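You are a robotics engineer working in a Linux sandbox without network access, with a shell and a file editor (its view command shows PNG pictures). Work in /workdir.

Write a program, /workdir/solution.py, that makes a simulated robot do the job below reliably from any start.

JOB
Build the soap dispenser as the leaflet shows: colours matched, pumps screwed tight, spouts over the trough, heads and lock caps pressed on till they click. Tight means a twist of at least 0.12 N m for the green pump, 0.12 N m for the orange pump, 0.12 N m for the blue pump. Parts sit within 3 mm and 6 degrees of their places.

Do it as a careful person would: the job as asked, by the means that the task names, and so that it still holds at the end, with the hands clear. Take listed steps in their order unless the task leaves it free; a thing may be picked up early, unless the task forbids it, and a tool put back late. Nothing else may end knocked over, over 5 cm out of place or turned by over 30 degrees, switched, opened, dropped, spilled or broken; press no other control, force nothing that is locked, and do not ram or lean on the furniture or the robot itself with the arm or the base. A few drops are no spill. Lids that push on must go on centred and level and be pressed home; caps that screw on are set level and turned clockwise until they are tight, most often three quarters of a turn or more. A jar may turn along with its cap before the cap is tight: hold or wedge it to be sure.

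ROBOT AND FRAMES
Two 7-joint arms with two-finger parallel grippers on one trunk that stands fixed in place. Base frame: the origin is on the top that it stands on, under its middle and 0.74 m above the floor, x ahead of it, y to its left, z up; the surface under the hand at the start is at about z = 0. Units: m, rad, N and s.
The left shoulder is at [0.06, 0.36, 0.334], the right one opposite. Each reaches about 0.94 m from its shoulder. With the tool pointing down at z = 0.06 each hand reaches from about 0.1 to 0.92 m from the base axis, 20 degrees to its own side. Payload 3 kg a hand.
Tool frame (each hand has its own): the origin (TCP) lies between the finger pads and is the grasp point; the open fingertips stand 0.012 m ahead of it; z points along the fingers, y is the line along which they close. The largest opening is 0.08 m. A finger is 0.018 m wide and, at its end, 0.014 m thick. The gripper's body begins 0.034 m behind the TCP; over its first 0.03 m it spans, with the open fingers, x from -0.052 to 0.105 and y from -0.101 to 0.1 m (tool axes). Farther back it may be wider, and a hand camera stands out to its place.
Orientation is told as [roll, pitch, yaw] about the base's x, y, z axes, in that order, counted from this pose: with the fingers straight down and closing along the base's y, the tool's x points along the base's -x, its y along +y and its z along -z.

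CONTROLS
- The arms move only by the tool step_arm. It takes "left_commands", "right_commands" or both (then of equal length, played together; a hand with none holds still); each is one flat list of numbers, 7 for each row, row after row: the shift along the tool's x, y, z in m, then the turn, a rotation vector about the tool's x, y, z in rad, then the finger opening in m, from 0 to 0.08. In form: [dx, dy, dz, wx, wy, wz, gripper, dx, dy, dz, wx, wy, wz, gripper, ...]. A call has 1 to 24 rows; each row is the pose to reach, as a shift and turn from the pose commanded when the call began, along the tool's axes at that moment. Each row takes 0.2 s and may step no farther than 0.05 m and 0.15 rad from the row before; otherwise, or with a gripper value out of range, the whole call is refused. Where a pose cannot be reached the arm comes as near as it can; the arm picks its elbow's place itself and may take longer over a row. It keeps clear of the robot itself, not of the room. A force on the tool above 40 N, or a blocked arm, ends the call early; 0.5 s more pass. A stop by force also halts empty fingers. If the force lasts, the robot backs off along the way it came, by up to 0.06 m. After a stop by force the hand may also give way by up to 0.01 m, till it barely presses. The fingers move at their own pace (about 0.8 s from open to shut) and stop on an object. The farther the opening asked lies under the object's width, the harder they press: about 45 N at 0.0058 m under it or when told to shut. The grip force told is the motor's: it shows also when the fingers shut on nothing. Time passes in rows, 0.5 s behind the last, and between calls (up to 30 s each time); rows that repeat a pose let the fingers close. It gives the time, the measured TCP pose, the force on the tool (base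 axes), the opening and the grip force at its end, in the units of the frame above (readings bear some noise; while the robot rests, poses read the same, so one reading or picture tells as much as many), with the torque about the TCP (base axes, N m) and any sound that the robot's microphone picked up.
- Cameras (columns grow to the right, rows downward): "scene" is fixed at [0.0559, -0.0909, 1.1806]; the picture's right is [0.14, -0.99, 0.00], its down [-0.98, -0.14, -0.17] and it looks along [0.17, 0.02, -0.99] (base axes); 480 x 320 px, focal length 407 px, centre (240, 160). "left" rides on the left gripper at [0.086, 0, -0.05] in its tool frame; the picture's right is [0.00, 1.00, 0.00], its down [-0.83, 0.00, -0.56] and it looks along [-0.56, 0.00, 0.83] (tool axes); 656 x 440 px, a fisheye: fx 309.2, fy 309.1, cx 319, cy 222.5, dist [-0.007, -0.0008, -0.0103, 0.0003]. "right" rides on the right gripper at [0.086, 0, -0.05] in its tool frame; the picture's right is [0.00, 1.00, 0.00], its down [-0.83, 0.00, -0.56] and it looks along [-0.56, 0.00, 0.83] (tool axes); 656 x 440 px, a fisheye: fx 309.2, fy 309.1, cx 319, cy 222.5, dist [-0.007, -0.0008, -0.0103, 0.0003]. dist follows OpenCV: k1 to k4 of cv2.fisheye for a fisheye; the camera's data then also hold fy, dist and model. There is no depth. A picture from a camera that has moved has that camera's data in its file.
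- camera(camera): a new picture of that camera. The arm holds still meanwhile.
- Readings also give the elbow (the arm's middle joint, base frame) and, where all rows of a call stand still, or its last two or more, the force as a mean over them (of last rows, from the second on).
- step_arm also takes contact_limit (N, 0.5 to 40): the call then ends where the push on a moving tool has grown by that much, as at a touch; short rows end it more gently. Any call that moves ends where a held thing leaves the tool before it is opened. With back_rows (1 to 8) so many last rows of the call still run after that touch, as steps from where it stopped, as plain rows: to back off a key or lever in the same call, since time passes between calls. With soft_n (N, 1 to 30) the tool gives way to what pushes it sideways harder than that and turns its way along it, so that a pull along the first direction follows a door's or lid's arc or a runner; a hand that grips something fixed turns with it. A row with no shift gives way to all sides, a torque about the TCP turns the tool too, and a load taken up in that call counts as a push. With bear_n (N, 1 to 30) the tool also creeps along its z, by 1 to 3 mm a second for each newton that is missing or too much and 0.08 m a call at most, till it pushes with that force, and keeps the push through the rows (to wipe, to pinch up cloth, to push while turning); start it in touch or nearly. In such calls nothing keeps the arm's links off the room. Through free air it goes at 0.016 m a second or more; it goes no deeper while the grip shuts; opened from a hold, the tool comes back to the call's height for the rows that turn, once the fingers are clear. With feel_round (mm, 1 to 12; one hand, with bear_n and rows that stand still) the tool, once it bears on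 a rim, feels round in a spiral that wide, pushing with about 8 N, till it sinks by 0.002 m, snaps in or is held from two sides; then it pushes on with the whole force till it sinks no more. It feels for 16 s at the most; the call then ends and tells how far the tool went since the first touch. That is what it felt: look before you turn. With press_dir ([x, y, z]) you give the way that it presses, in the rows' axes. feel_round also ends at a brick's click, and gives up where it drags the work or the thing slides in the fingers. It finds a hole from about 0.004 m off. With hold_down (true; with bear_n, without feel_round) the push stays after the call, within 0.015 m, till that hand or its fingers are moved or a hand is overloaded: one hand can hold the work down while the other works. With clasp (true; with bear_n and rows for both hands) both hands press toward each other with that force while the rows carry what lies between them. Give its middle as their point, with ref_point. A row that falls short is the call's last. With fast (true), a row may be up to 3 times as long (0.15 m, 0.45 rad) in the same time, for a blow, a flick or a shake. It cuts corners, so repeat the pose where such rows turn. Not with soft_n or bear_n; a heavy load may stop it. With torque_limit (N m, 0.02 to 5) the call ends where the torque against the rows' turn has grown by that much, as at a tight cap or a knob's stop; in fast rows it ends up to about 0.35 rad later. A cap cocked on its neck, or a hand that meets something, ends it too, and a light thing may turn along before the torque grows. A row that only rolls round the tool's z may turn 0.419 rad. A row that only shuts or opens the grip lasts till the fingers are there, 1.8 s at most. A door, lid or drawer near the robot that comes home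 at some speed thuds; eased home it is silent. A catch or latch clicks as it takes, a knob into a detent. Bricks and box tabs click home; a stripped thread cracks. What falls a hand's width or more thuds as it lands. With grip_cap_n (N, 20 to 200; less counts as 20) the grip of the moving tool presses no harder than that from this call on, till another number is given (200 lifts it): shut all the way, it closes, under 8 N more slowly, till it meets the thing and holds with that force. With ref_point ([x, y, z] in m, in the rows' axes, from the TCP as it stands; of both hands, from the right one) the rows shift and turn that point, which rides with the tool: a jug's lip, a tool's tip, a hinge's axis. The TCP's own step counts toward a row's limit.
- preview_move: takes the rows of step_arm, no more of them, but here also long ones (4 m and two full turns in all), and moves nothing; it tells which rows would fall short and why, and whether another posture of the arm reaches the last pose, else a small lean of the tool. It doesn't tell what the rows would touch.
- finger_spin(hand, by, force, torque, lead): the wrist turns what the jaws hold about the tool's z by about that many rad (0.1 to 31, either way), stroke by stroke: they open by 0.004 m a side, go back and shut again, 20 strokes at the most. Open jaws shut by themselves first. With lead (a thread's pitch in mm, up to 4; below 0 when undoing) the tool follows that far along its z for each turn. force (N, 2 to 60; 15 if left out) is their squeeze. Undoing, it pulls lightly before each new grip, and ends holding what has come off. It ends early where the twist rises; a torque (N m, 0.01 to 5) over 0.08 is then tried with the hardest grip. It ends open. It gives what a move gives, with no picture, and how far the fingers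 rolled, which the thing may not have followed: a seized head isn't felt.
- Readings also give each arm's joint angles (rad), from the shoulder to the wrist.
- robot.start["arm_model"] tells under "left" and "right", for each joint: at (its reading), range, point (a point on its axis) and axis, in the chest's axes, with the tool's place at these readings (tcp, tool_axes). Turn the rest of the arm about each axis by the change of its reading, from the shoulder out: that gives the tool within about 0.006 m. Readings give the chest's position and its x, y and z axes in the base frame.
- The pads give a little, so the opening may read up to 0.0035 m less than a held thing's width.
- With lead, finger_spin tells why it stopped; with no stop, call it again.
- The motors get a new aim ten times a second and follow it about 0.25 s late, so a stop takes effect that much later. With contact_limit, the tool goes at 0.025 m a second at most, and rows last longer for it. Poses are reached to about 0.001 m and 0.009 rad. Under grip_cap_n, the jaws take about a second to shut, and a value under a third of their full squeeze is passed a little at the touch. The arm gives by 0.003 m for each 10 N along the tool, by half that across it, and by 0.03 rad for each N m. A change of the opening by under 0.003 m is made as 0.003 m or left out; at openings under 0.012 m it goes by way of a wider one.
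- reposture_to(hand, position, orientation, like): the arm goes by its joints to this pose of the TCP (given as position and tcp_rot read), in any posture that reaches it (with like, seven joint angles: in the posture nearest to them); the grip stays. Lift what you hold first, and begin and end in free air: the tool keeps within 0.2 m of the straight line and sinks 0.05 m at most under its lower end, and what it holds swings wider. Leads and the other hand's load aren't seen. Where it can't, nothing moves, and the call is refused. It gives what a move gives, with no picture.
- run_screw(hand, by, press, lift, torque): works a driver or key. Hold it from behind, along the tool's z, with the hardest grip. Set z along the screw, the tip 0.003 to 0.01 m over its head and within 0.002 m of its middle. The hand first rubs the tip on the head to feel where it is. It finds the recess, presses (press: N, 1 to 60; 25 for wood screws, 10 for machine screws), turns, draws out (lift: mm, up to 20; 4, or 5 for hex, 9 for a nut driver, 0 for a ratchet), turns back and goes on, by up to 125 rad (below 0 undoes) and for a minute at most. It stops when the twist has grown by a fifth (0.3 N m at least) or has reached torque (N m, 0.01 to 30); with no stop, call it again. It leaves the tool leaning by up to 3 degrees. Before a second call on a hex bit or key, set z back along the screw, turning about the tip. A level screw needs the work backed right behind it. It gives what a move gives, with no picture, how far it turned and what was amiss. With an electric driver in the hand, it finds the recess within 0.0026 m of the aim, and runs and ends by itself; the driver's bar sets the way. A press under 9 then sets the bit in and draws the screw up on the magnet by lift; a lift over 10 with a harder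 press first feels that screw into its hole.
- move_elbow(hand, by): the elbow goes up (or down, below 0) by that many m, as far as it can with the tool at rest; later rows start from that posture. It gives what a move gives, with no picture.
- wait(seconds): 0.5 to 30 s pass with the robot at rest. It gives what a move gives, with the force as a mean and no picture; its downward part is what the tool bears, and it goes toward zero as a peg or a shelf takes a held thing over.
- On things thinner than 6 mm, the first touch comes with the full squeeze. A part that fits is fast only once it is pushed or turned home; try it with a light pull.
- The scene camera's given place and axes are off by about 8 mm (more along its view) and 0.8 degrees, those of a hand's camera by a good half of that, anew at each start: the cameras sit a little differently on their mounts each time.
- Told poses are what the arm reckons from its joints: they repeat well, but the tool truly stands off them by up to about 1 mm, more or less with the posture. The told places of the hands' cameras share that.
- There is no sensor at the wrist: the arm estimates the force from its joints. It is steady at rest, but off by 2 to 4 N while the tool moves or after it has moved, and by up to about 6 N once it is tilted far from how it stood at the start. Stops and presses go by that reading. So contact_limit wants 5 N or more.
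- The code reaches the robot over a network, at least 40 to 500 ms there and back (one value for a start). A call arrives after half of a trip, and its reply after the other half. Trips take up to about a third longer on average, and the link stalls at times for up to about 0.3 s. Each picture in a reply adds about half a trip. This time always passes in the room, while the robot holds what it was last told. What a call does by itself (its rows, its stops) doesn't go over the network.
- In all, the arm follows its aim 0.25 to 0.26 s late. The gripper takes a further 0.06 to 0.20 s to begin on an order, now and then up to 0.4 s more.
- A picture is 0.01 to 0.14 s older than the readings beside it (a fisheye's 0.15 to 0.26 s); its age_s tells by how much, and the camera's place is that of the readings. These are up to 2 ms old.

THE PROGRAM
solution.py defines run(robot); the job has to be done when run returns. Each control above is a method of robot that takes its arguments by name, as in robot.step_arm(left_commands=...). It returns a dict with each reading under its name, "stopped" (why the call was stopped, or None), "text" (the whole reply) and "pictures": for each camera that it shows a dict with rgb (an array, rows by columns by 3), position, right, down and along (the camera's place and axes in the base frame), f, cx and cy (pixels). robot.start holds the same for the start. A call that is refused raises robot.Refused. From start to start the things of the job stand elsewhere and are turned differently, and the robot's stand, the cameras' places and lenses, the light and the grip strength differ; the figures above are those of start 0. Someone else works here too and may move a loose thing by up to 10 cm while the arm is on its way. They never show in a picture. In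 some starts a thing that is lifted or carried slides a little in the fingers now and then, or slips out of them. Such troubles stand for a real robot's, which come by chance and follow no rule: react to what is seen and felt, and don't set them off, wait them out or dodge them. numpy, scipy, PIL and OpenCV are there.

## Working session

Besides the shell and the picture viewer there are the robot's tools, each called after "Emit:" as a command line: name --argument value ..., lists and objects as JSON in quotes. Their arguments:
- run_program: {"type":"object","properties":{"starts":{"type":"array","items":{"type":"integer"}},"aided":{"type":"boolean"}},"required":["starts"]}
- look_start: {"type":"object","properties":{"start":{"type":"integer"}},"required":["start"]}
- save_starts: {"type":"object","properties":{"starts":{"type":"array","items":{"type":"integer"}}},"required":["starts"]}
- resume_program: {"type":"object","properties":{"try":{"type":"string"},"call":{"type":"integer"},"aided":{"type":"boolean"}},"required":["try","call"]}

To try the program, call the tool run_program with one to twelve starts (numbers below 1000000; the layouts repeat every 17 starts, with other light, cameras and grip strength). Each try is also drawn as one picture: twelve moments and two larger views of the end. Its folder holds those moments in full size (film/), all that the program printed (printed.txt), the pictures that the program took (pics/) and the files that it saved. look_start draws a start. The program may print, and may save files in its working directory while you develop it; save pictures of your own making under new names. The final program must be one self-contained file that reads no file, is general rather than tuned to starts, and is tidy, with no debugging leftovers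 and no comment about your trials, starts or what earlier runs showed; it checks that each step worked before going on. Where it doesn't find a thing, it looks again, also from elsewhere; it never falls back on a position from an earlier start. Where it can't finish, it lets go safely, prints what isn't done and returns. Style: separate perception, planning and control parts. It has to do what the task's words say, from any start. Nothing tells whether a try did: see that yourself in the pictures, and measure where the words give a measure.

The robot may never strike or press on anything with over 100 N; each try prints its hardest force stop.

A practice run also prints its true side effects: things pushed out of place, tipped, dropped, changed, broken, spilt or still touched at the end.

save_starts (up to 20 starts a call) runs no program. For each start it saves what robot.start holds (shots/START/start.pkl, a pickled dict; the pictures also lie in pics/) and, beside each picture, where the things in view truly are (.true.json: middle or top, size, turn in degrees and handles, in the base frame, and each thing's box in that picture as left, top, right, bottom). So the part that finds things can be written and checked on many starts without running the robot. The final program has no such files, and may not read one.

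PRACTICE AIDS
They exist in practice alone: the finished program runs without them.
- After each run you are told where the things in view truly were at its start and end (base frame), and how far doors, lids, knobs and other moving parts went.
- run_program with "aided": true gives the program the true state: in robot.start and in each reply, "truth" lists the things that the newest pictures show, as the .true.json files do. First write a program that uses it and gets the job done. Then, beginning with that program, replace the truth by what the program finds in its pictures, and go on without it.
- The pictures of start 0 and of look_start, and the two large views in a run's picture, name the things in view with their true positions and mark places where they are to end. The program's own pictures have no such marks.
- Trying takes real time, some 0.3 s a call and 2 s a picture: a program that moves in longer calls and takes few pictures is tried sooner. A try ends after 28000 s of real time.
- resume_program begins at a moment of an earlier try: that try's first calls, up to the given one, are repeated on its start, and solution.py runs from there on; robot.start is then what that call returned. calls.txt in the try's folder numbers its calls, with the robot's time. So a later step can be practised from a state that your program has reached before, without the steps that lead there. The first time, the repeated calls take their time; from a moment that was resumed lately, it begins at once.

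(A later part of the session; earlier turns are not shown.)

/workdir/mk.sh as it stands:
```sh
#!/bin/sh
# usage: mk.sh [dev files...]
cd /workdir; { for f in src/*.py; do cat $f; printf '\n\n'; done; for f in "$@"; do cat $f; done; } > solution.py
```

```bash
cd /workdir && cat src/h_control.py; cat dev/hook.py
```

```text
# ======================================================================================
# Control: one hand's moves, grip and camera
# ======================================================================================

SWING = np.array([0.9] * 6 + [2.0])     # longest move of each joint in one call
TOUCH = 8                               # force that counts as a touch
OUT_OF_REACH = "out of reach"


class Trouble(Exception):
    """A step did not go as planned."""


class Blocked(Trouble):
    """The hand does not get to where it was meant to go."""


def floats(values):
    return [float(value) for value in np.ravel(values)]


class Hand:
    """Drives one arm and keeps its latest readings."""

    def __init__(self, robot, world, name):
        self.robot, self.world, self.name = robot, world, name
        self.arm = ARMS[name]
        self.camera = None
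        self.load = None
        self.way_out = []       # poses that lead from the place of work into free air
        self.clicked = False
        self._read(robot.start)
        self.aim = self.pose
        self.opening = min(WIDEST, self.width)

    def _read(self, reply):
        def reading(key):
            return reply[f"{self.name}_{key}"]

        self.pose = pose(reading("position"), Rotation.from_euler("xyz", reading("tcp_rot")).as_rotvec()) @ TOOL_DOWN
        self.force, self.torque = np.array(reading("contact_force")), np.array(reading("torque"))
        self.width = reading("gripper_width")
        self.world.postures[self.name] = self.arm.from_readings(np.array(reading("joint angles")))
        self.stopped = reply.get("stopped") or OUT_OF_REACH * (OUT_OF_REACH in reply.get("text", ""))
        self.clicked |= any(sound in (reply.get("heard") or "") for sound in ("snap", "click"))
        if self.stopped:
            self.aim = self.pose
        if self.load:
            self._mind_load()

    def _mind_load(self):
        part = self.load.part
        part.pose = self.pose @ self.load.held
        if "left the tool" in self.stopped or not self.spans(self.load.grip.width):
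            part.pose = raised(part.pose, -part.hull.bounds()[0][:, 2].min())
            part.in_hand, part.askew, self.load, self.world.shaken = False, True, None, True
            raise Trouble(f"the {part} has slipped out of the fingers")

    @property
    def posture(self):
        return self.world.postures[self.name]

    @property
    def boxes(self):
        return hand_boxes(self.width, self.load.part, self.load.held) if self.load else hand_boxes(self.width)

    def play(self, tools, **options):
        """Runs the tool through the poses, one row each. Tells whether it got to the end."""
        for first in range(0, len(tools), 24):
            steps = [inverse(self.aim) @ tool for tool in tools[first:first + 24]]
            rows = [[*step[:3, 3], *turn_of(step), self.opening] for step in steps]
            reply = self.robot.step_arm(**{f"{self.name}_commands": floats(rows)}, **options)
            self.aim = self.aim @ pose(steps[-1][:3, 3], turn_of(steps[-1]))
            self._read(reply)
            if self.stopped:
                return False
        return True

    def move(self, *tools, step=0.025, **options):
        return self.play(densely([self.aim, *tools], step, 0.12)[1:], **options)

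    def open_to(self, opening):
        if opening != self.opening:
            self.opening = opening
            self.play([self.aim])

    def creep(self, *tools, gently=False):
        """Moves on till the first touch; gently where one is expected. Tells whether there was none."""
        return self.move(*tools, step=0.0025 if gently else 0.008, contact_limit=TOUCH)

    def steer(self, tool, points):
        """Goes to the pose, and makes up for sticking joints till the points, which ride with the tool, are in line."""
        self.move(tool)
        for _ in range(3):
            if np.linalg.norm((apply(self.pose, points) - apply(tool, points))[:, :2], axis=1).max() < 0.5 * MM:
                break
            self.move(*between(self.aim, tool @ inverse(self.pose) @ self.aim, [0.6]))

    def bear(self, force, **options):
        """Pushes straight down for a second."""
        self.play([self.aim] * 5, bear_n=force, press_dir=floats(-self.aim[2, :3]), **options)
        self.aim = self.pose

    def retreat(self):
        """Goes on along the way out, if it is still on it, and opens empty fingers. Tells whether it got to the end."""
        free = self.move(*[tool for tool in self.way_out if tool[2, 3] > self.pose[2, 3] + MM])
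        self.way_out = []
        if free and not self.load:
            self.open_to(WIDEST)
        return free

    def spans(self, width):
        """Whether the shut fingers have something of that width between them."""
        return max(0.3 * width, width - 6 * MM) < self.width < width + 3 * MM

    def close_on(self, part, grip):
        """Shuts the fingers, which centre and square the part between them. Tells whether they hold it."""
        self.open_to(0)
        if self.spans(grip.width):
            meant = inverse(grip.tool)
            off = (inverse(self.pose) @ part.pose - meant)[:3, 3] * (1, 0, 1)
            self.load = Load(part, grip, shifted(meant, off * (np.linalg.norm(off) < 3 * MM)), part.pose)
            part.in_hand, part.handled, part.on, part.askew, self.clicked = True, True, None, False, False
        return part.in_hand

    def let_go(self):
        load, self.load = self.load, None
        load.part.in_hand = False
        self.open_to(load.grip.open)

    def swing(self, posture, split=True):
        """A straight move of the joints. One that is refused is tried in halves, and then as a move of the tool."""
        tool = self.arm.tool(posture)
        angles = Rotation.from_matrix((tool @ TOOL_DOWN)[:3, :3]).as_euler("xyz")
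        try:
            reply = self.robot.reposture_to(hand=self.name, position=floats(tool[:3, 3]), orientation=floats(angles),
                                            like=floats(self.arm.to_readings(posture)))
        except self.robot.Refused:
            if split:
                self.swing((self.posture + posture) / 2, False)
                self.swing(posture, False)
            else:
                self.move(*self.arm.tool(np.linspace(self.posture, posture, 6)[1:]))
        else:
            self.aim = tool
            self._read(reply)
        if self.stopped:
            raise Blocked(f"the {self.name} arm was stopped on its way: {self.stopped}")

    def route(self, posture):
        """A path round everything that is known, and over the clutter if there is one; or None."""
        space = Space(self.world, self.name, self.world.things, other_posture=self.world.postures[OTHER[self.name]])
        return space.path(posture, self.boxes, CLUTTER) or space.path(posture, self.boxes, 0)

    def travel(self, posture):
        self.retreat()
        path = self.route(posture)
        if not path and self.pose[2, 3] < 0.3 and self.creep(raised(self.aim, 0.05)):
            path = self.route(posture)
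        if not path:
            raise Blocked(f"the {self.name} arm finds no free path")
        for goal in path:
            count = math.ceil(np.abs((goal - self.posture) / SWING).max())
            for stop in np.linspace(self.posture, goal, count + 1)[1:]:
                self.swing(stop)

    def look(self):
        self._read(self.robot.wait(seconds=0.5))
        picture = self.robot.camera(camera=self.name)["pictures"][self.name]
        if self.camera is None:
            axes = Rotation.from_matrix(np.c_[picture["right"], picture["down"], picture["along"]])
            self.camera = Camera(inverse(self.pose) @ pose(picture["position"], axes.as_rotvec()), np.zeros(2))
        load = self.load and self.load.part.kind.shape.hull.at(self.load.held)
        return View(picture, self.pose, self.width, self.camera, arm_balls(self.world.postures), load)


class Crew:
    """Both hands. Only one of them is away from its parking posture at a time."""

    def __init__(self, robot, world):
        self.hands = {name: Hand(robot, world, name) for name in HANDS}

    def __iter__(self):
        return iter(self.hands.values())

    @property
    def loaded(self):
        return next((hand for hand in self if hand.load), None)

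    def park(self, names=HANDS):
        for name in names:
            if np.abs(self.hands[name].posture - PARK).max() > 0.05:
                self.hands[name].travel(PARK)

    def bring(self, name, posture):
        self.park([OTHER[name]])
        self.hands[name].travel(posture)
        return self.hands[name]
import pickle,time
def wrap(angle,period=2*math.pi): return (angle+period/2)%period-period/2
np.set_printoptions(precision=3,suppress=True,linewidth=170)
_LOG=open('log.txt','w'); CLK=[0]
def log(*a): print(*a,file=_LOG,flush=True)
_print=print
def print(*a,**k):
    _print(*a,**k)
    if 'file' not in k: log('!!',*a)
def show(T): return '['+' '.join(f'{x:.1f}' for x in T[:3,3]*1000)+'|'+' '.join(f'{x:.1f}' for x in np.degrees(turn_of(T)))+']'
_vi=View.__init__
def _vi2(s,picture,*a): _vi(s,picture,*a); s.pic={k:picture[k] for k in('rgb','f','fy','cx','cy','dist')}; s.opening=a[1]
View.__init__=_vi2
_lk=Hand.look; NV=[0]
def _lk2(s):
    v=_lk(s); v.side=s.name; NV[0]+=1; v.n=NV[0]; w=s.world
    v.load=s.load and (w.parts.index(s.load.part),s.load.held)
    if w.stand.pose is not None: pickle.dump(dict(vdict(v),world=wdict(w)),open(f'v{v.n}.pkl','wb'))
    return v
Hand.look=_lk2
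def vdict(v): return dict(pic=v.pic,tool=v.tool,mount=v.camera.mount,tint=v.camera.table_tint,balls=v.balls,hand=v.side,opening=v.opening,load=v.load,n=v.n)
def wdict(w): return dict(table=w.table,things=[(t.pose,None if t.on is None else w.fixtures.index(t.on)) for t in w.fixtures+w.parts],in_hand=[k for k,p in enumerate(w.parts) if p.in_hand],askew=[k for k,p in enumerate(w.parts) if p.askew])
_loc=locate; NL=[0]; QUIET=[0]
def locate(w,views):
    QUIET[0]=1; before=wdict(w); d=_loc(w,views); NL[0]+=1; QUIET[0]=0
    pickle.dump(dict(views=[vdict(v) for v in views],before=before,after=wdict(w)),open(f'locate{NL[0]}.pkl','wb'))
    moved=[f'{t}{show(t.pose)}' for t,(P,_) in zip(w.fixtures+w.parts,before['things']) if P is not None and t.pose is not None and distance(P,t.pose)>0.006]
    log('locate',NL[0],len(views),'doubt',[str(t) for t in d],'moved',moved); return d
_cal=calibrate
def calibrate(t,g,V,sc):
    QUIET[0]=1; f,M=_cal(t,g,V,sc); QUIET[0]=0
    if f>0.5: log('cal',len(V),round(f,2),show(inverse(V[0].camera.mount)@M))
    return f,M
_ar=Adjustment.refine
def _ar2(s):
    r=_ar(s)
    if len(s.things)>1: log('adjust',round(r,2),*[show(inverse(M)@c.mount) for M,c in zip(s.mounts,s.cameras)])
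    return r
Adjustment.refine=_ar2
_fit=fit
def fit(thing,guess,views,play,*a,**k):
    f=_fit(thing,guess,views,play,*a,**k)
    if not QUIET[0] and NL[0]: log(f'     fit v{views[-1].n} {thing} {play[0]*1000:.1f}',show(inverse(guess)@f.pose),f'{f.support:.2f}/{f.count}')
    return f
_rd=Hand._read
def _rd2(s,r):
    CLK[0]=r.get('clock')
    try: _rd(s,r)
    finally:
        if s.stopped or r.get('heard'): log(f'     t={CLK[0]} z={s.pose[2,3]*1000:.1f} F={s.force} Tz={s.torque[2]:.2f} w={s.width}',r.get('heard') or '',s.stopped[:150])
Hand._read=_rd2
def _trace(cls,name,before,after=None):
    f=getattr(cls,name)
    def g(s,*a,**k):
        if before: log(before(s,*a,**k))
        r=f(s,*a,**k)
        if after: log(after(s,r,*a,**k))
        return r
    setattr(cls,name,g)
_trace(Builder,'take',lambda s,w:f"== t={CLK[0]} cpu={time.process_time():.0f} take {w.part} {w.hand} grip#{w.part.kind.grips.index(w.grip) if w.grip in w.part.kind.grips else -1} {w.grip.cost:.1f}+{w.take.cost:.1f}+{w.leave.cost:.1f} {'' if w.seats else 'RELAY '+show(w.leave.place)}",lambda s,r,w:f'   took {r} w={s.crew.hands[w.hand].width}')
def _rel(s,h): p=h.load.part; return show(inverse(s.world.goal(p,p.pose))@p.pose)
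_trace(Builder,'seat',lambda s,h,short:f'   touch {_rel(s,h)} short={short}',lambda s,r,h,short:f'   seated {_rel(s,h)} fast={h.load.part.fast}')
_trace(Builder,'recover',lambda s,afresh:f'== t={CLK[0]} recover {afresh}',lambda s,r,afresh:f'   recovered t={CLK[0]} cpu={time.process_time():.0f}')
_trace(Scout,'seek_stand',None,lambda s,r,h:f'   seek {r} {show(s.world.stand.pose)}{tline(s.world.stand)}')
_trace(Builder,'screw',lambda s,p:f'== t={CLK[0]} screw {p}',lambda s,r,p:f'   screwed t={CLK[0]}')
_trace(Builder,'tap_home',lambda s,p:f'== t={CLK[0]} tap {p}')
_trace(Hand,'steer',None,lambda s,r,t,P:f'   miss {((apply(s.pose,P)-apply(t,P))[:,:2]*1000).round(1).tolist()}')

# ---- truth logging (aided tries only)
KN={'dispenser stand':STAND,'square bottle':BOTTLE,'name plate':PLATE,'lock bar':BAR,'drip trough':TROUGH,'pump':PUMP,'pump head':HEAD,'lock cap':CAP}
MID={STAND:(0,0,.0535),BOTTLE:(0,0,.051),PLATE:(0,0,.016),BAR:(0,0,.003),TROUGH:(0,0,.0085),PUMP:(0,0,-.0146),HEAD:(0,-.0205,.01),CAP:(0,0,.0097)}
TRUTH=[None]; SEEN={}
def truth_of(th):
    best=None
    for t in TRUTH[0] or []:
        n=t['name']; col=n.split()[0] if n.split()[0] in COLOURS else ''
        if KN.get(n[len(col):].strip()) is th.kind and col==th.colour:
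            e=np.array(t['centre'])-apply(th.pose,MID[th.kind])
            if best is None or np.linalg.norm(e)<np.linalg.norm(best[0]): best=(e,t)
    return best
def tline(th):
    b=truth_of(th)
    if not b: return ''
    e,t=b; return f" T{(e@th.pose[:3,:3]*1000).round(1).tolist()} yaw{np.degrees(wrap(np.radians(t['yaw'])-yaw_of(th.pose),2*math.pi/th.kind.turns)) if th.kind.turns!=ROUND else 0:.1f} tilt{t['tilt']}/{np.degrees(tilt_of(th.pose)):.0f}"
class Spy:
    def __init__(s,r): s._r=r
    def __getattr__(s,k): return getattr(s._r,k)
    def camera(s,**k):
        r=s._r.camera(**k); TRUTH[0]=r.get('truth')
        for t in TRUTH[0] or []:
            old=SEEN.get(t['name']); c=np.array(t['centre']); SEEN[t['name']]=(c,t['yaw'],t['tilt'])
            held=any(p.in_hand and t['name'].startswith(p.colour) and KN.get(t['name'][len(p.colour):].strip()) is p.kind for p in W[0].parts)
            if held: SEEN[t['name']]=None
            elif old and t['name']!='lock cap' and (np.linalg.norm(c-old[0])>0.0035 or abs(t['tilt']-old[2])>4): log(f"   ** v{NV[0]+1} {t['name']} {old[0]} -> {c} yaw {old[1]}->{t['yaw']} tilt {t['tilt']}")
        return r
W=[None]
_bi=Builder.__init__
def _bi2(s,robot): _bi(s,Spy(robot)); W[0]=s.world
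Builder.__init__=_bi2
_fih=fit_in_hand
def fit_in_hand(world,part,held,view):
    f=_fih(world,part,held,view); log(f'   hand v{view.n} before{tline(replace(part,pose=view.tool@held))} after{tline(replace(part,pose=view.tool@f.pose))} d={show(inverse(held)@f.pose)}'); return f
_vd=vdict
def vdict(v): return dict(_vd(v),truth=TRUTH[0])
_cf=confirm
def confirm(world,thing,views,shift,**k):
    r=_cf(world,thing,views,shift,**k)
    if shift<=1 and thing.kind in MID: log(f'       {thing} {r}{tline(thing)}')
    return r
_pl=Hand.play
def _pl2(s,tools,**o):
    t0=s.torque[2]; r=_pl(s,tools,**o)
    if len(tools)==2 and tools[0] is tools[1]: log(f'     test Tz {t0:.2f} -> {s.torque[2]:.2f} lag {angle_between(s.pose,tools[0]):.3f} z={s.pose[2,3]*1000:.1f}')
    if 'torque_limit' in o: log(f'     stroke {r} Tz {t0:.2f} -> {s.torque[2]:.2f} Fz {s.force[2]} z={s.pose[2,3]*1000:.1f} w={s.width}')
    return r
Hand.play=_pl2
_fis=fit_in_seat
def fit_in_seat(world,part,view):
    QUIET[0]=1; r=_fis(world,part,view); QUIET[0]=0
    log(f'   inseat v{view[-1].n} {part}', None if r is None else show(inverse(part.pose)@r)+tline(replace(part,pose=r))); return r
_ff=find_fallen
def find_fallen(world,survey,part):
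    f=_ff(world,survey,part); log(f'   fallen {part} {show(f.pose)} {f.support:.2f}/{f.count} askew={part.askew}{tline(replace(part,pose=f.pose))}'); return f
def _rp(s,**k):
    try: return s._r.reposture_to(**k)
    except s._r.Refused as e:
        log('   REFUSED',k['hand'],'from',W[0].postures[k['hand']].round(3).tolist(),'to',ARMS[k['hand']].from_readings(np.array(k['like'])).round(3).tolist(),'other',W[0].postures[OTHER[k['hand']]].round(2).tolist(),e); raise
Spy.reposture_to=_rp
_trace(Builder,'turn_back',lambda s,h:f'== t={CLK[0]} turn back {h}',lambda s,r,h:f'   turned {r}')
_tis=turn_in_seat
def turn_in_seat(world,part,views):
    QUIET[0]=1; r=_tis(world,part,views); QUIET[0]=0
    log(f'   awry v{views[-1].n} {part}', None if r is None else np.degrees(r).round(1),tline(part)); return r
_pn=Builder.pass_necks
def _pn2(h,b): log(f'   necks z={(h.load.part.pose[2,3]-h.load.part.seat[2,3])*1000:.1f}'); _pn(h,b)
Builder.pass_necks=staticmethod(_pn2)
```

```bash
cd /workdir && head -c 600 runs/050_start128/calls.txt; echo; grep -n -i -E 'stop|touch|left the' runs/050_start128/calls.txt | head -20 | cut -c1-200; ls runs/050_start128/pics | wc -l; ls runs/050_start128/pics | head -8; for i in 9 1; do for s in $(seq 0 7); do n=$((i+17*s)); ls -d runs/0[34]*_start$n 2>/dev/null | tr '\n' ' '; done; echo; done
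```

```text
1 1.6 s step_arm
2 4.2 s step_arm
3 5.2 s step_arm
4 7.0 s reposture_to
5 8.1 s step_arm
6 11.2 s reposture_to
7 12.6 s reposture_to
8 14.0 s wait
9 14.3 s camera
10 15.8 s reposture_to
11 17.1 s wait
12 17.4 s camera
13 19.7 s reposture_to
14 21.1 s wait
15 21.4 s camera
16 23.7 s reposture_to
17 25.0 s wait
18 25.4 s camera
19 32.5 s reposture_to
20 34.4 s reposture_to
21 35.8 s wait
22 36.1 s camera
23 37.9 s reposture_to
24 39.2 s wait
25 39.6 s camera
26 41.9 s reposture_to
27 43.2 s wait
28 43.6 s camera
29 45.6 s reposture_to
30 47.0 s wait
31 47.4 s camera
32 49.7 s reposture_to
33 51.
434
000_left.json
000_left.png
000_right.json
000_right.png
000_scene.json
000_scene.png
011_left.json
011_left.png
runs/037_start60 runs/039_start77 runs/042_start94 
runs/037_start52 runs/038_start69 runs/042_start86 runs/049_start120 
```

```bash
cd /workdir && ./mk.sh dev/hook.py
```

```text
(no output)
```

Emit:
run_program --starts '[128,137,145,154]' --aided true

```text
start 128: the program ran to its end; ended at 3519 s after 1834 calls; force stops 0; side effects: none; picture: runs/051_start128/film.png
truly, at the start (base frame, m): dispenser stand middle [0.327, 0.226, 0.054], turned -93.0 degrees; green square bottle middle [0.559, 0.633, 0.051], turned 45.0 degrees; green name plate middle [0.206, 0.404, 0.022], turned -84.0 degrees; orange square bottle middle [0.175, 0.225, 0.051], turned 139.0 degrees; orange name plate middle [0.199, 0.474, 0.022], turned -84.0 degrees; blue square bottle middle [0.443, 0.628, 0.051], turned 27.0 degrees; blue name plate middle [0.192, 0.543, 0.022], turned -84.0 degrees; lock bar middle [0.455, 0.248, 0.015], turned -86.0 degrees; drip trough middle [0.324, 0.587, 0.009], turned 103.0 degrees; green pump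 middle [0.373, -0.169, 0.076], turned -85.0 degrees; green pump head middle [0.196, -0.093, 0.01], turned 134.0 degrees; orange pump middle [0.361, -0.029, 0.076], turned -85.0 degrees; orange pump head middle [0.455, 0.006, 0.01], turned -28.0 degrees; blue pump middle [0.367, -0.099, 0.076], turned -85.0 degrees; blue pump head middle [0.151, 0.099, 0.01], turned -49.0 degrees; lock cap middle [0.167, 0.61, 0.01], turned 133.0 degrees
truly, at the end (base frame, m): dispenser stand middle [0.328, 0.225, 0.054], turned -93.0 degrees; green square bottle middle [0.358, 0.29, 0.061], turned 177.0 degrees; green name plate middle [0.321, 0.291, 0.026], turned -93.0 degrees; orange square bottle middle [0.355, 0.224, 0.061], turned 87.0 degrees; orange name plate middle [0.318, 0.225, 0.026], turned -93.0 degrees; blue square bottle middle [0.351, 0.158, 0.061], turned -3.0 degrees; blue name plate middle [0.315, 0.16, 0.026], turned -93.0 degrees; lock bar middle [0.355, 0.223, 0.095], turned 87.0 degrees; drip trough middle [0.291, 0.226, 0.019], turned 87.0 degrees; green pump middle [0.358, 0.29, 0.086], turned -43.0 degrees; green pump head middle [0.338, 0.291, 0.136], turned -92.0 degrees; orange pump middle [0.355, 0.224, 0.086], turned -103.0 degrees; orange pump head middle [0.334, 0.225, 0.136], turned -93.0 degrees; blue pump middle [0.351, 0.158, 0.086], turned -44.0 degrees; blue pump head middle [0.331, 0.159, 0.136], turned -93.0 degrees; lock cap middle [0.348, 0.111, 0.108], turned 39.0 degrees
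green name plate: the green name plate is not seen where it should be
green name plate: the green name plate is not seen where it should be
green name plate: it does not sit well
green name plate: something is in the way
blue name plate: the blue name plate has slipped out of the fingers
blue name plate: the blue name plate has slipped out of the fingers
blue bottle: the blue bottle has slipped out of the fingers
blue bottle: the blue bottle has slipped out of the fingers
lock bar: the lock bar has slipped out of the fingers
the dispenser is built

start 137: the program ran to its end; ended at 1927 s after 1102 calls; force stops 0; side effects: none; picture: runs/051_start137/film.png
truly, at the start (base frame, m): dispenser stand middle [0.262, 0.3, 0.054], turned -90.0 degrees; green square bottle middle [0.29, 0.499, 0.051], turned -82.0 degrees; green name plate middle [0.159, 0.501, 0.022], turned -88.0 degrees; orange square bottle middle [0.067, 0.619, 0.051], turned 82.0 degrees; orange name plate middle [0.158, 0.571, 0.022], turned -88.0 degrees; blue square bottle middle [0.334, 0.579, 0.051], turned -34.0 degrees; blue name plate middle [0.156, 0.641, 0.022], turned -88.0 degrees; lock bar middle [0.404, 0.255, 0.015], turned -94.0 degrees; drip trough middle [0.227, 0.612, 0.009], turned 94.0 degrees; green pump middle [0.309, -0.079, 0.076], turned -97.0 degrees; green pump head middle [0.026, 0.176, 0.01], turned 179.0 degrees; orange pump middle [0.327, 0.06, 0.076], turned -97.0 degrees; orange pump head middle [0.151, 0.123, 0.01], turned -7.0 degrees; blue pump middle [0.318, -0.009, 0.076], turned -97.0 degrees; blue pump head middle [0.456, -0.018, 0.01], turned -132.0 degrees; lock cap middle [0.398, 0.455, 0.01], turned -175.0 degrees
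truly, at the end (base frame, m): dispenser stand middle [0.261, 0.299, 0.054], turned -90.0 degrees; green square bottle middle [0.287, 0.365, 0.061], turned 89.0 degrees; green name plate middle [0.251, 0.365, 0.026], turned 90.0 degrees; orange square bottle middle [0.288, 0.298, 0.061], turned -90.0 degrees; orange name plate middle [0.252, 0.299, 0.026], turned -90.0 degrees; blue square bottle middle [0.288, 0.233, 0.061], turned -180.0 degrees; blue name plate middle [0.251, 0.233, 0.026], turned 90.0 degrees; lock bar middle [0.288, 0.299, 0.095], turned -90.0 degrees; drip trough middle [0.224, 0.298, 0.019], turned -90.0 degrees; green pump middle [0.287, 0.365, 0.086], turned -140.0 degrees; green pump head middle [0.267, 0.365, 0.136], turned -90.0 degrees; orange pump middle [0.288, 0.298, 0.086], turned -38.0 degrees; orange pump head middle [0.268, 0.298, 0.136], turned -90.0 degrees; blue pump middle [0.288, 0.233, 0.086], turned -98.0 degrees; blue pump head middle [0.268, 0.233, 0.136], turned -89.0 degrees; lock cap middle [0.287, 0.412, 0.108], turned -40.0 degrees
green name plate: the left arm finds no free path
a view is left out: the left arm finds no free path
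blue name plate: the left arm finds no free path
green pump: the green pump is not seen where it should be
the dispenser is built

start 145: the program ran to its end; ended at 2095 s after 1067 calls; force stops 0; side effects: none; picture: runs/051_start145/film.png
truly, at the start (base frame, m): dispenser stand middle [0.327, 0.226, 0.054], turned -93.0 degrees; green square bottle middle [0.559, 0.633, 0.051], turned 45.0 degrees; green name plate middle [0.206, 0.404, 0.022], turned -84.0 degrees; orange square bottle middle [0.175, 0.225, 0.051], turned 139.0 degrees; orange name plate middle [0.199, 0.474, 0.022], turned -84.0 degrees; blue square bottle middle [0.443, 0.627, 0.051], turned 27.0 degrees; blue name plate middle [0.192, 0.543, 0.022], turned -84.0 degrees; lock bar middle [0.455, 0.248, 0.015], turned -86.0 degrees; drip trough middle [0.324, 0.587, 0.009], turned 103.0 degrees; green pump middle [0.373, -0.169, 0.076], turned -85.0 degrees; green pump head middle [0.196, -0.093, 0.01], turned 134.0 degrees; orange pump middle [0.361, -0.029, 0.076], turned -85.0 degrees; orange pump head middle [0.455, 0.006, 0.01], turned -28.0 degrees; blue pump middle [0.367, -0.099, 0.076], turned -85.0 degrees; blue pump head middle [0.151, 0.099, 0.01], turned -49.0 degrees; lock cap middle [0.168, 0.61, 0.01], turned 133.0 degrees
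truly, at the end (base frame, m): dispenser stand middle [0.328, 0.225, 0.054], turned -93.0 degrees; green square bottle middle [0.357, 0.291, 0.061], turned 177.0 degrees; green name plate middle [0.322, 0.293, 0.026], turned -93.0 degrees; orange square bottle middle [0.355, 0.225, 0.061], turned 87.0 degrees; orange name plate middle [0.318, 0.226, 0.026], turned -93.0 degrees; blue square bottle middle [0.351, 0.158, 0.061], turned -93.0 degrees; blue name plate middle [0.315, 0.16, 0.026], turned -93.0 degrees; lock bar middle [0.354, 0.224, 0.095], turned 87.0 degrees; drip trough middle [0.292, 0.227, 0.019], turned 87.0 degrees; green pump middle [0.357, 0.291, 0.086], turned -73.0 degrees; green pump head middle [0.337, 0.292, 0.136], turned -93.0 degrees; orange pump middle [0.355, 0.225, 0.086], turned -104.0 degrees; orange pump head middle [0.335, 0.226, 0.136], turned -94.0 degrees; blue pump middle [0.351, 0.158, 0.086], turned -29.0 degrees; blue pump head middle [0.33, 0.159, 0.136], turned -93.0 degrees; lock cap middle [0.36, 0.337, 0.108], turned 69.0 degrees
green name plate: the left arm finds no free path
green name plate: the green name plate has slipped out of the fingers
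the dispenser is built

start 154: the program ran to its end; ended at 2131 s after 1141 calls; force stops 0; side effects: none; picture: runs/051_start154/film.png
truly, at the start (base frame, m): dispenser stand middle [0.262, 0.3, 0.054], turned -90.0 degrees; green square bottle middle [0.29, 0.499, 0.051], turned -82.0 degrees; green name plate middle [0.159, 0.501, 0.022], turned -88.0 degrees; orange square bottle middle [0.067, 0.619, 0.051], turned 82.0 degrees; orange name plate middle [0.158, 0.571, 0.022], turned -88.0 degrees; blue square bottle middle [0.334, 0.579, 0.051], turned -34.0 degrees; blue name plate middle [0.156, 0.641, 0.022], turned -88.0 degrees; lock bar middle [0.404, 0.255, 0.015], turned -94.0 degrees; drip trough middle [0.227, 0.612, 0.009], turned 94.0 degrees; green pump middle [0.309, -0.079, 0.076], turned -97.0 degrees; green pump head middle [0.026, 0.176, 0.01], turned 179.0 degrees; orange pump middle [0.327, 0.06, 0.076], turned -97.0 degrees; orange pump head middle [0.151, 0.123, 0.01], turned -7.0 degrees; blue pump middle [0.318, -0.009, 0.076], turned -97.0 degrees; blue pump head middle [0.456, -0.018, 0.01], turned -132.0 degrees; lock cap middle [0.398, 0.455, 0.01], turned -175.0 degrees
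truly, at the end (base frame, m): dispenser stand middle [0.262, 0.3, 0.054], turned -90.0 degrees; green square bottle middle [0.288, 0.366, 0.061], turned 89.0 degrees; green name plate middle [0.252, 0.365, 0.026], turned -90.0 degrees; orange square bottle middle [0.287, 0.301, 0.061], turned -90.0 degrees; orange name plate middle [0.252, 0.3, 0.026], turned -90.0 degrees; blue square bottle middle [0.289, 0.235, 0.061], turned 180.0 degrees; blue name plate middle [0.252, 0.234, 0.026], turned 90.0 degrees; lock bar middle [0.288, 0.301, 0.095], turned -90.0 degrees; drip trough middle [0.225, 0.3, 0.019], turned -90.0 degrees; green pump middle [0.288, 0.366, 0.086], turned 171.0 degrees; green pump head middle [0.268, 0.366, 0.136], turned -91.0 degrees; orange pump middle [0.287, 0.301, 0.086], turned -82.0 degrees; orange pump head middle [0.267, 0.301, 0.136], turned -91.0 degrees; blue pump middle [0.289, 0.235, 0.086], turned -82.0 degrees; blue pump head middle [0.269, 0.235, 0.136], turned -90.0 degrees; lock cap middle [0.288, 0.413, 0.108], turned -40.0 degrees
a view is left out: the left arm finds no free path
blue name plate: the left arm finds no free path
green pump: the green pump is not seen where it should be
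blue pump: the blue pump is not seen where it should be
blue pump: the blue pump is not seen where it should be
the dispenser is built
```

```bash
cd /workdir && grep -n 'rests = (UPRIGHT, ON_THE_BOARD)' src/f_find.py; sed -n 1,330p src/f_find.py
```

```text
438:    rests = (UPRIGHT, ON_THE_BOARD) if boarded else (UPRIGHT,)
# ======================================================================================
# Perception: finding things on the table
# ======================================================================================

LIKELY = 0.38   # support from which a thing counts as being where it was thought to be


def table_tint(views):
    """The commonest tint that the views show on the table in front of the robot."""
    points = np.stack(np.meshgrid(np.arange(0.1, 0.6, 0.004), np.arange(-0.45, 0.45, 0.004), [0.0]), -1).reshape(-1, 3)
    tints = np.vstack([view.raw_tint.at(pixels)[view.clear.at(pixels) > 0.99]
                       for view in views for pixels in [view.project(points)]])
    tint = np.median(tints, 0)
    for radius in (0.1, 0.06, 0.04, 0.03, 0.03):
        tint = tints[np.linalg.norm(tints - tint, axis=1) < radius].mean(0)
    return tint


def top_heights(kind, place, cells):
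    """Height of a thing's top over each of the table's points; minus infinity beside the thing."""
    eye, local = np.r_[place[:2, 3], 50], inverse(place)
    rays = unit(np.c_[cells.reshape(-1, 2), np.zeros(cells.size // 2)] - eye)
    depths = kind.shape.cast(apply(local, eye), rays @ local[:3, :3].T)[0]
    return (eye[2] + depths * rays[:, 2]).reshape(cells.shape[:-1])


class Survey:
    """What several views show of a part of the table, laid on level planes and seen from above."""

    CELL = 2.5 * MM
    LAYER = 3 * MM

    def __init__(self, views, low=(-0.15, -0.95), high=(0.85, 1.05)):
        self.views = views
        self.classes = [view.classes() for view in views]
        self.cells = np.stack(np.meshgrid(*(np.arange(a, b, self.CELL) for a, b in zip(low, high)), indexing="ij"), -1)
        self.layers = {}
        self.known = []
        self.seated = []

    def erase(self, boxes, tints):
        """Takes out of the views what is explained by boxes with these tints."""
        corners = boxes.grown(2 * MM).corners()
        for view, classes in zip(self.views, self.classes):
            mask = np.zeros(classes.shape[:2], np.uint8)
            for box in corners:
                if view.within(view.project(box), -60).any():
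                    seams = view.project(np.linspace(box[:, None], box, 3).reshape(-1, 3))
                    cv2.fillConvexPoly(mask, cv2.convexHull(seams.round().astype(np.int32)), 1)
            mask = cv2.dilate(mask, np.ones((3, 3))) > 0
            erased = classes[mask] * np.isin(CLASSES, tints)
            classes[mask] -= erased
            classes[mask, -1] += erased.sum(1, dtype=np.uint8)
        self.layers.clear()

    def window(self, point, reach):
        """The part of the survey that lies round a point."""
        window = copy.copy(self)
        steps = np.arange(-reach, reach, self.CELL)
        window.cells, window.layers = point[:2] + np.stack(np.meshgrid(steps, steps, indexing="ij"), -1), {}
        return window

    def know(self, things):
        for thing in things:
            self.erase(thing.hull, [thing.tint, "grey", "glare"] + ["wood"] * (thing.tint == "orange"))
            self.known.append(thing)

    def layer(self, height):
        """For each tint, the share of the views that show it at each point of the plane. Near views count more."""
        height = round(height / self.LAYER) * self.LAYER
        if height not in self.layers:
            points = np.dstack([self.cells, np.full(self.cells.shape[:2], height)]).astype(np.float32)
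            shown = 0
            for view, classes in zip(self.views, self.classes):
                rays = apply(inverse(view.pose).astype(np.float32), points)
                pixels, weight = view.pixels(rays).astype(np.float32), np.sum(rays ** 2, -1, keepdims=True) ** -1.5
                shown += weight / 255 * cv2.remap(classes, pixels, None, cv2.INTER_LINEAR)
            shares = shown / (shown[..., :-1].sum(-1, keepdims=True) + 0.3)
            self.layers[height] = dict(zip(CLASSES, np.moveaxis(shares, -1, 0)))
        return self.layers[height]

    def table(self):
        """Where the table ends: its least and its greatest x and y."""
        shown = self.layer(0)["table"] > 0.6
        xs, ys = self.cells[:, 0, 0], self.cells[0, :, 1]
        ends = []
        for places, shares, low in ((xs, shown[:, abs(ys) < 0.5].mean(1), 0),
                                    (ys, shown[(xs > 0.1) & (xs < 0.7)].mean(0), -0.4)):
            bare = places[shares < 0.08]
            ends.append((bare[bare < low].max(initial=places[0]), bare[bare > 0.45].min(initial=places[-1])))
        return np.transpose(ends)

    def matches(self, thing, rest, count=2, yaws=None):
        """The poses at which the footprint of the thing, resting so, best matches its tint; each with its score."""
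        kind = thing.kind
        low, high = kind.shape.outline.at(rest).bounds()
        reach = math.hypot(*np.maximum(-low[0], high[0])[:2])
        half = math.ceil(reach / self.CELL) + 6
        steps = self.CELL * np.arange(-3 * half, 3 * half + 1) / 3
        tops = top_heights(kind, rest, np.stack(np.meshgrid(steps, steps, indexing="ij"), -1))
        level = apply(rest, (0, 0, kind.level * MM))[2]
        inside = (tops > -MM) & (tops < level + 65 * MM)
        away = ndimage.distance_transform_edt(~inside) * self.CELL / 3
        around = (away > 2 * MM) & (away < 11 * MM) & np.isinf(tops)
        template = cv2.blur(9 * (inside / inside.sum() - around / around.sum()), (3, 3))

        layer = self.layer(level)
        evidence = np.maximum(layer[thing.tint] + 0.7 * layer["glare"] - layer["table"], 0)
        if yaws is None:
            period = 2 * math.pi / (1 if tilt_of(rest) else kind.turns)
            yaws = [0] if spins(thing, rest) else np.arange(0, period, max(3 * MM / reach, 0.03))
        best, best_yaw = np.full(evidence.shape, -1.0, np.float32), np.zeros(evidence.shape)
        for yaw in yaws:
            turn = cv2.getRotationMatrix2D((3 * half, 3 * half), math.degrees(yaw), 1)
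            scores = cv2.filter2D(evidence, -1, cv2.warpAffine(template, turn, template.shape)[::3, ::3],
                                  borderType=cv2.BORDER_CONSTANT)
            best_yaw[scores > best] = yaw
            best = np.maximum(best, scores)
        peaks = np.argwhere((best == ndimage.maximum_filter(best, 9)) & (best > 0.08))
        peaks = sorted(map(tuple, peaks), key=lambda peak: -best[peak])[:count]
        return [(float(best[peak]), planar(*self.cells[peak], 0, best_yaw[peak]) @ rest) for peak in peaks]

    def shows(self, thing, place):
        """The share of the thing's tint along its middle line, were it at the place."""
        low, high = thing.kind.shape.outline.bounds()
        points = apply(place, np.linspace((0.8 * low[0, 0], 0, 0), (0.8 * high[0, 0], 0, 0), 12))
        layer = self.layer(place[2, 3] + thing.kind.level * MM)[thing.tint]
        return ndimage.map_coordinates(layer, ((points[:, :2] - self.cells[0, 0]) / self.CELL).T, order=1).mean()

    def nearest(self, place, count=4):
        """The views that show a place best."""
        point = apply(place, [(0, 0, 0.01)])
        views = [view for view in self.views
                 if view.within(view.project(point))[0] and not view.hidden(point, self.known)[0]]
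        return sorted(views, key=lambda view: distance(view.pose, place))[:count] or self.views[:1]

    def fit(self, thing, place, shift=3):
        riders = self.seated if thing.kind is STAND else ()
        return fit_resting(thing, place, self.nearest(place), shift, self.known, riders)

    def find(self, thing):
        """The likeliest fit of the thing anywhere in the survey, or None."""
        matches = [match for rest in thing.rests for match in self.matches(thing, rest, 5)]
        belief, best = 0.0, None
        for score, place in sorted(matches, key=lambda match: -match[0]):
            for twin in thing.kind.twins if 0.5 * math.sqrt(score) > belief else ():
                found = self.fit(thing, upright(place) @ planar(yaw=twin) @ inverse(upright(place)) @ place)
                if math.sqrt(score) * found.weight ** 2 > belief:
                    belief, best = math.sqrt(score) * found.weight ** 2, found
        return best

    def tumbled(self, thing):
        """The pose with the most of the thing's tint in it and the least beside it, bred from random poses."""
        layers = [self.layer(height) for height in np.arange(0, CLUTTER + 0.03, self.LAYER)]
        volume = np.dstack([(layer[thing.tint] - layer["table"]) / (1 + layer["known"]) for layer in layers])
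        origin, voxel = np.r_[self.cells[0, 0], 0], np.array([self.CELL, self.CELL, self.LAYER])
        middle = thing.kind.shape.outline.poses[0]
        edges = apply(inverse(middle), RANDOM.permutation(thing.kind.shape.points)[:70])
        outward = np.sign(edges) * (np.abs(edges) > thing.kind.shape.outline.halves - 3 * MM)
        body = np.vstack([edges - 1.5 * MM * outward, edges + 6 * MM * outward])
        weights = np.r_[np.ones(len(edges)), -0.6 * outward.any(1)] / len(edges)
        odds = np.maximum(volume, 0.001).ravel().astype(float) ** 4
        drawn = RANDOM.choice(len(odds), 12000, p=odds / odds.sum())
        centres = origin + voxel * np.transpose(np.unravel_index(drawn, volume.shape))
        yaws = RANDOM.uniform(-math.pi, math.pi, (len(drawn), 1)) * (0, 0, 1)
        tilts = RANDOM.normal(size=(len(drawn), 3)) * RANDOM.uniform(0, 1, (len(drawn), 1)) * (1.6, 0.6, 0)
        turns = Rotation.from_rotvec(yaws) * Rotation.from_rotvec(tilts)
        for step in MM * np.array([8, 6, 5, 4, 3, 2, 1.5, 1, 0.7, 0]):
            points = centres[:, None] + body @ turns.as_matrix().swapaxes(1, 2)
            fill = ndimage.map_coordinates(volume, ((points - origin) / voxel).T, order=1, mode="nearest").T @ weights
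            lowest = points[:, :len(edges), 2].min(1)
            parents = np.repeat(np.argsort(np.maximum(-50 * lowest, np.minimum(5 * lowest, 0.1)) - fill)[:150], 30)
            steps = step * RANDOM.normal(size=(len(parents), 6)) * RANDOM.uniform(0, 1, (len(parents), 1))
            centres = centres[parents] + steps[:, :3]
            turns = turns[parents] * Rotation.from_rotvec(steps[:, 3:] / levers(thing))
        return pose(centres[0], turns[0].as_rotvec()) @ inverse(middle)


def upright(place):
    return planar(*place[:3, 3], yaw_of(place))


def spins(thing, place):
    """Whether the thing looks the same however it is turned on the spot."""
    return thing.kind.turns == ROUND and abs(place[2, 2]) > 0.9


def levers(thing):
    """How far the thing reaches out from each of its three axes."""
    halves = thing.kind.shape.outline.halves[0]
    return np.maximum(np.roll(halves, 1), np.roll(halves, 2))


def turned_over(thing, place, turn):
    """The pose turned about the thing's middle."""
    middle = thing.kind.shape.outline.poses[0]
    return place @ middle @ pose(turn=turn) @ inverse(middle)


def lettering(place, views, scenery):
    """How much whiter a plate at the place is where its lettering belongs than where it would be upside down."""
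    total = 0.0
    for view in views:
        face = math.copysign(2 * MM, apply(inverse(place), view.pose[:3, 3])[1])
        rows = [apply(place, np.linspace((-0.016, face, z), (0.016, face, z), 24)) for z in (0.0107, 0.0217)]
        tints = [view.raw_tint.at(view.project(row)) - view.camera.table_tint - TINTS["grey"] for row in rows]
        shown = ~view.hidden(rows[0], scenery) & ~view.hidden(rows[1], scenery)
        total += np.sum((np.linalg.norm(tints[0], axis=1) - np.linalg.norm(tints[1], axis=1))[shown])
    return total


def socket_shade(place, views, scenery):
    """How bright the underside of a cap or a head at the place is in its middle, against the ring round it."""
    ring = MM * np.array([(math.cos(angle), math.sin(angle), 0) for angle in np.linspace(0, 6, 16)])
    shades, weights = [0.8], [1.0]
    for view in views:
        eye, inner, outer = apply(inverse(place), view.pose[:3, 3]), apply(place, 1.5 * ring), apply(place, 5 * ring)
        if unit(eye)[2] < -0.5 and view.within(view.project(outer)).all() and not view.hidden(outer, scenery).any():
            middle, around = (np.median(view.image.at(view.project(points)).sum(1)) for points in (inner, outer))
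            shades.append(middle / around)
            weights.append(1 / (eye @ eye))
    return np.average(shades, weights=weights)


def right_way_up(thing, place, views, scenery):
    """The pose itself, or for a part that may have fallen its twin the other way up, if the views speak for that."""
    twin = turned_over(thing, place, (0, math.pi, 0))
    if thing.kind is PLATE and tilt_of(place) > 0.2:
        return twin if lettering(place, views, scenery) < 0 else place
    if thing.handled and thing.kind in (CAP, HEAD) and abs(place[2, 2]) > 0.8:
        upward, capsized = (place, twin) if place[2, 2] > 0 else (twin, place)
        shade = socket_shade(capsized, views, scenery)
        return capsized if shade < 0.72 else upward if shade > 0.9 else place
    if thing.handled and thing.kind in (TROUGH, CAP, HEAD):
        this, other = (fit_resting(thing, guess, views, 2, scenery) for guess in (place, twin))
        if other.evidence > 1.15 * max(this.evidence, 10):
            return other.pose
    return place


def fit_resting(thing, place, views, shift, scenery, riders=()):
    """Fit of a thing that may be off by that many millimetres. Its height and tilt are known, unless it lies askew."""
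    turns = np.degrees(shift * MM / levers(thing)) + 0.2
    if thing.askew:
        middle = place @ thing.kind.shape.outline.poses[0]
        return fit(thing, place, views, spread(shift, shift, shift, *turns), scenery, middle)
    yaw = 0 if spins(thing, place) else turns.min()
    found = fit(thing, place, views, spread(shift, shift, 0.5, 0, 0, yaw), scenery, upright(place), riders)
    return replace(found, pose=raised(found.pose, place[2, 3] - found.pose[2, 3]))


def survey_of(world, views):
    """A survey of the table without the robot and the leaflet."""
    survey = Survey(views, world.table[0] + 0.025, world.table[1] - 0.025)
    survey.erase(ROBOT_FEET, ["grey", "glare"])
    survey.seated = world.seated
    if world.leaflet.pose is not None:
        survey.erase(world.leaflet.hull.grown(np.array([15, 8, 3]) * MM), CLASSES[1:])
        survey.known.append(world.leaflet)
    return survey


def fit_leaflet(world, place, views):
    for shift in (10, 4):
        play = spread(shift, shift, 0.5, 0.3, 0.2, shift / 6)
        place = fit(world.leaflet, place, views, play, [], upright(place)).pose
    return place


def find_leaflet(world, views):
    """The leaflet leans at the back of the table and faces the robot."""
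    matches = survey_of(world, views).matches(world.leaflet, LEAFLET.rests[0], 1, np.radians(np.arange(-160, -20, 2)))
    return fit_leaflet(world, matches[0][1], views) if matches else None


def find_fallen(world, survey, part):
    """Where a part lies that has fallen: anywhere in one of its usual ways, or askew near the place where it fell."""
    def merit(fitted):
        sunken = apply(fitted.pose, part.kind.shape.points)[:, 2].min() < -3 * MM
        return fitted.evidence * (0.7 if sunken or part.kind is BOTTLE and fitted.pose[2, 2] < -0.3 else 1)

    part.handled = True
    at_rest, axes = replace(part, askew=False), np.eye(3)[{HEAD: [1], PLATE: [0, 1]}.get(part.kind, [0])]
    tumbled = survey.window(part.pose[:3, 3], 0.12 + levers(part).max()).tumbled(part)
    plain = survey.find(at_rest)
    guesses = [turned_over(part, tumbled, quarters * math.pi / 2 * axis) for quarters in (1, 2, 3) for axis in axes]
    guesses += [tumbled, part.pose, world.goal(part)] + ([plain.pose] if plain else [])
    found = max((survey.fit(part, guess, shift) for guess in guesses for shift in (2, 5)), key=merit)
    for shift in (4, 3, 2, 1):
        found = max(found, survey.fit(part, found.pose, shift), key=merit)
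    if part.kind in (BAR, PLATE) and found.pose[2, 2] < -0.3:
        found.pose = turned_over(part, found.pose, (math.pi, 0, 0))
    rest = settled(part, found.pose, 4.5 * MM)
    if rest is not found.pose:
        found, part.askew = replace(found, pose=survey.fit(at_rest, rest, 1).pose), False
    if plain and merit(plain) > merit(found) * (0.85 if part.askew else 1):
        found, part.askew = plain, False
    return found


def stays(world, survey, thing):
    """The fit of a thing at its last known place, or for a plate in a slot of the holder; None if there is none."""
    if thing.kind is PLATE and world.holder.pose is not None and not thing.handled:
        slot = max((world.holder.pose @ slot for slot in HOLDER_SLOTS), key=lambda slot: survey.shows(thing, slot))
        if survey.shows(thing, slot) > 0.3:
            return Fit(slot, 1.0, 0)
    if thing.pose is None:
        return None
    riders = world.seated if thing is world.stand else []
    return fit_resting(thing, thing.pose, survey.nearest(thing.pose), 3, world.besides(thing, *riders), riders)


def find_again(world, survey, thing):
    """Where a thing is now: at its last known place, unless the views leave doubt and another fits much better."""
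    if thing.askew:
        return find_fallen(world, survey, thing)
    if thing.kind is HOLDER and thing.pose is None:
        def plates_in(strip):
            return sum(survey.shows(plate, strip @ slot) for plate in world.of_kind(PLATE) for slot in HOLDER_SLOTS)

        strips = [place for _, place in survey.matches(thing, np.eye(4))]
        return survey.fit(thing, max(strips, key=plates_in)) if strips else None
    here = stays(world, survey, thing)
    if here and here.support > thing.kind.sure + 0.1:
        return here
    elsewhere = survey.find(thing)
    return elsewhere if elsewhere and (not here or elsewhere.support > here.support + 0.08) else here


def sits(world, part, place):
```

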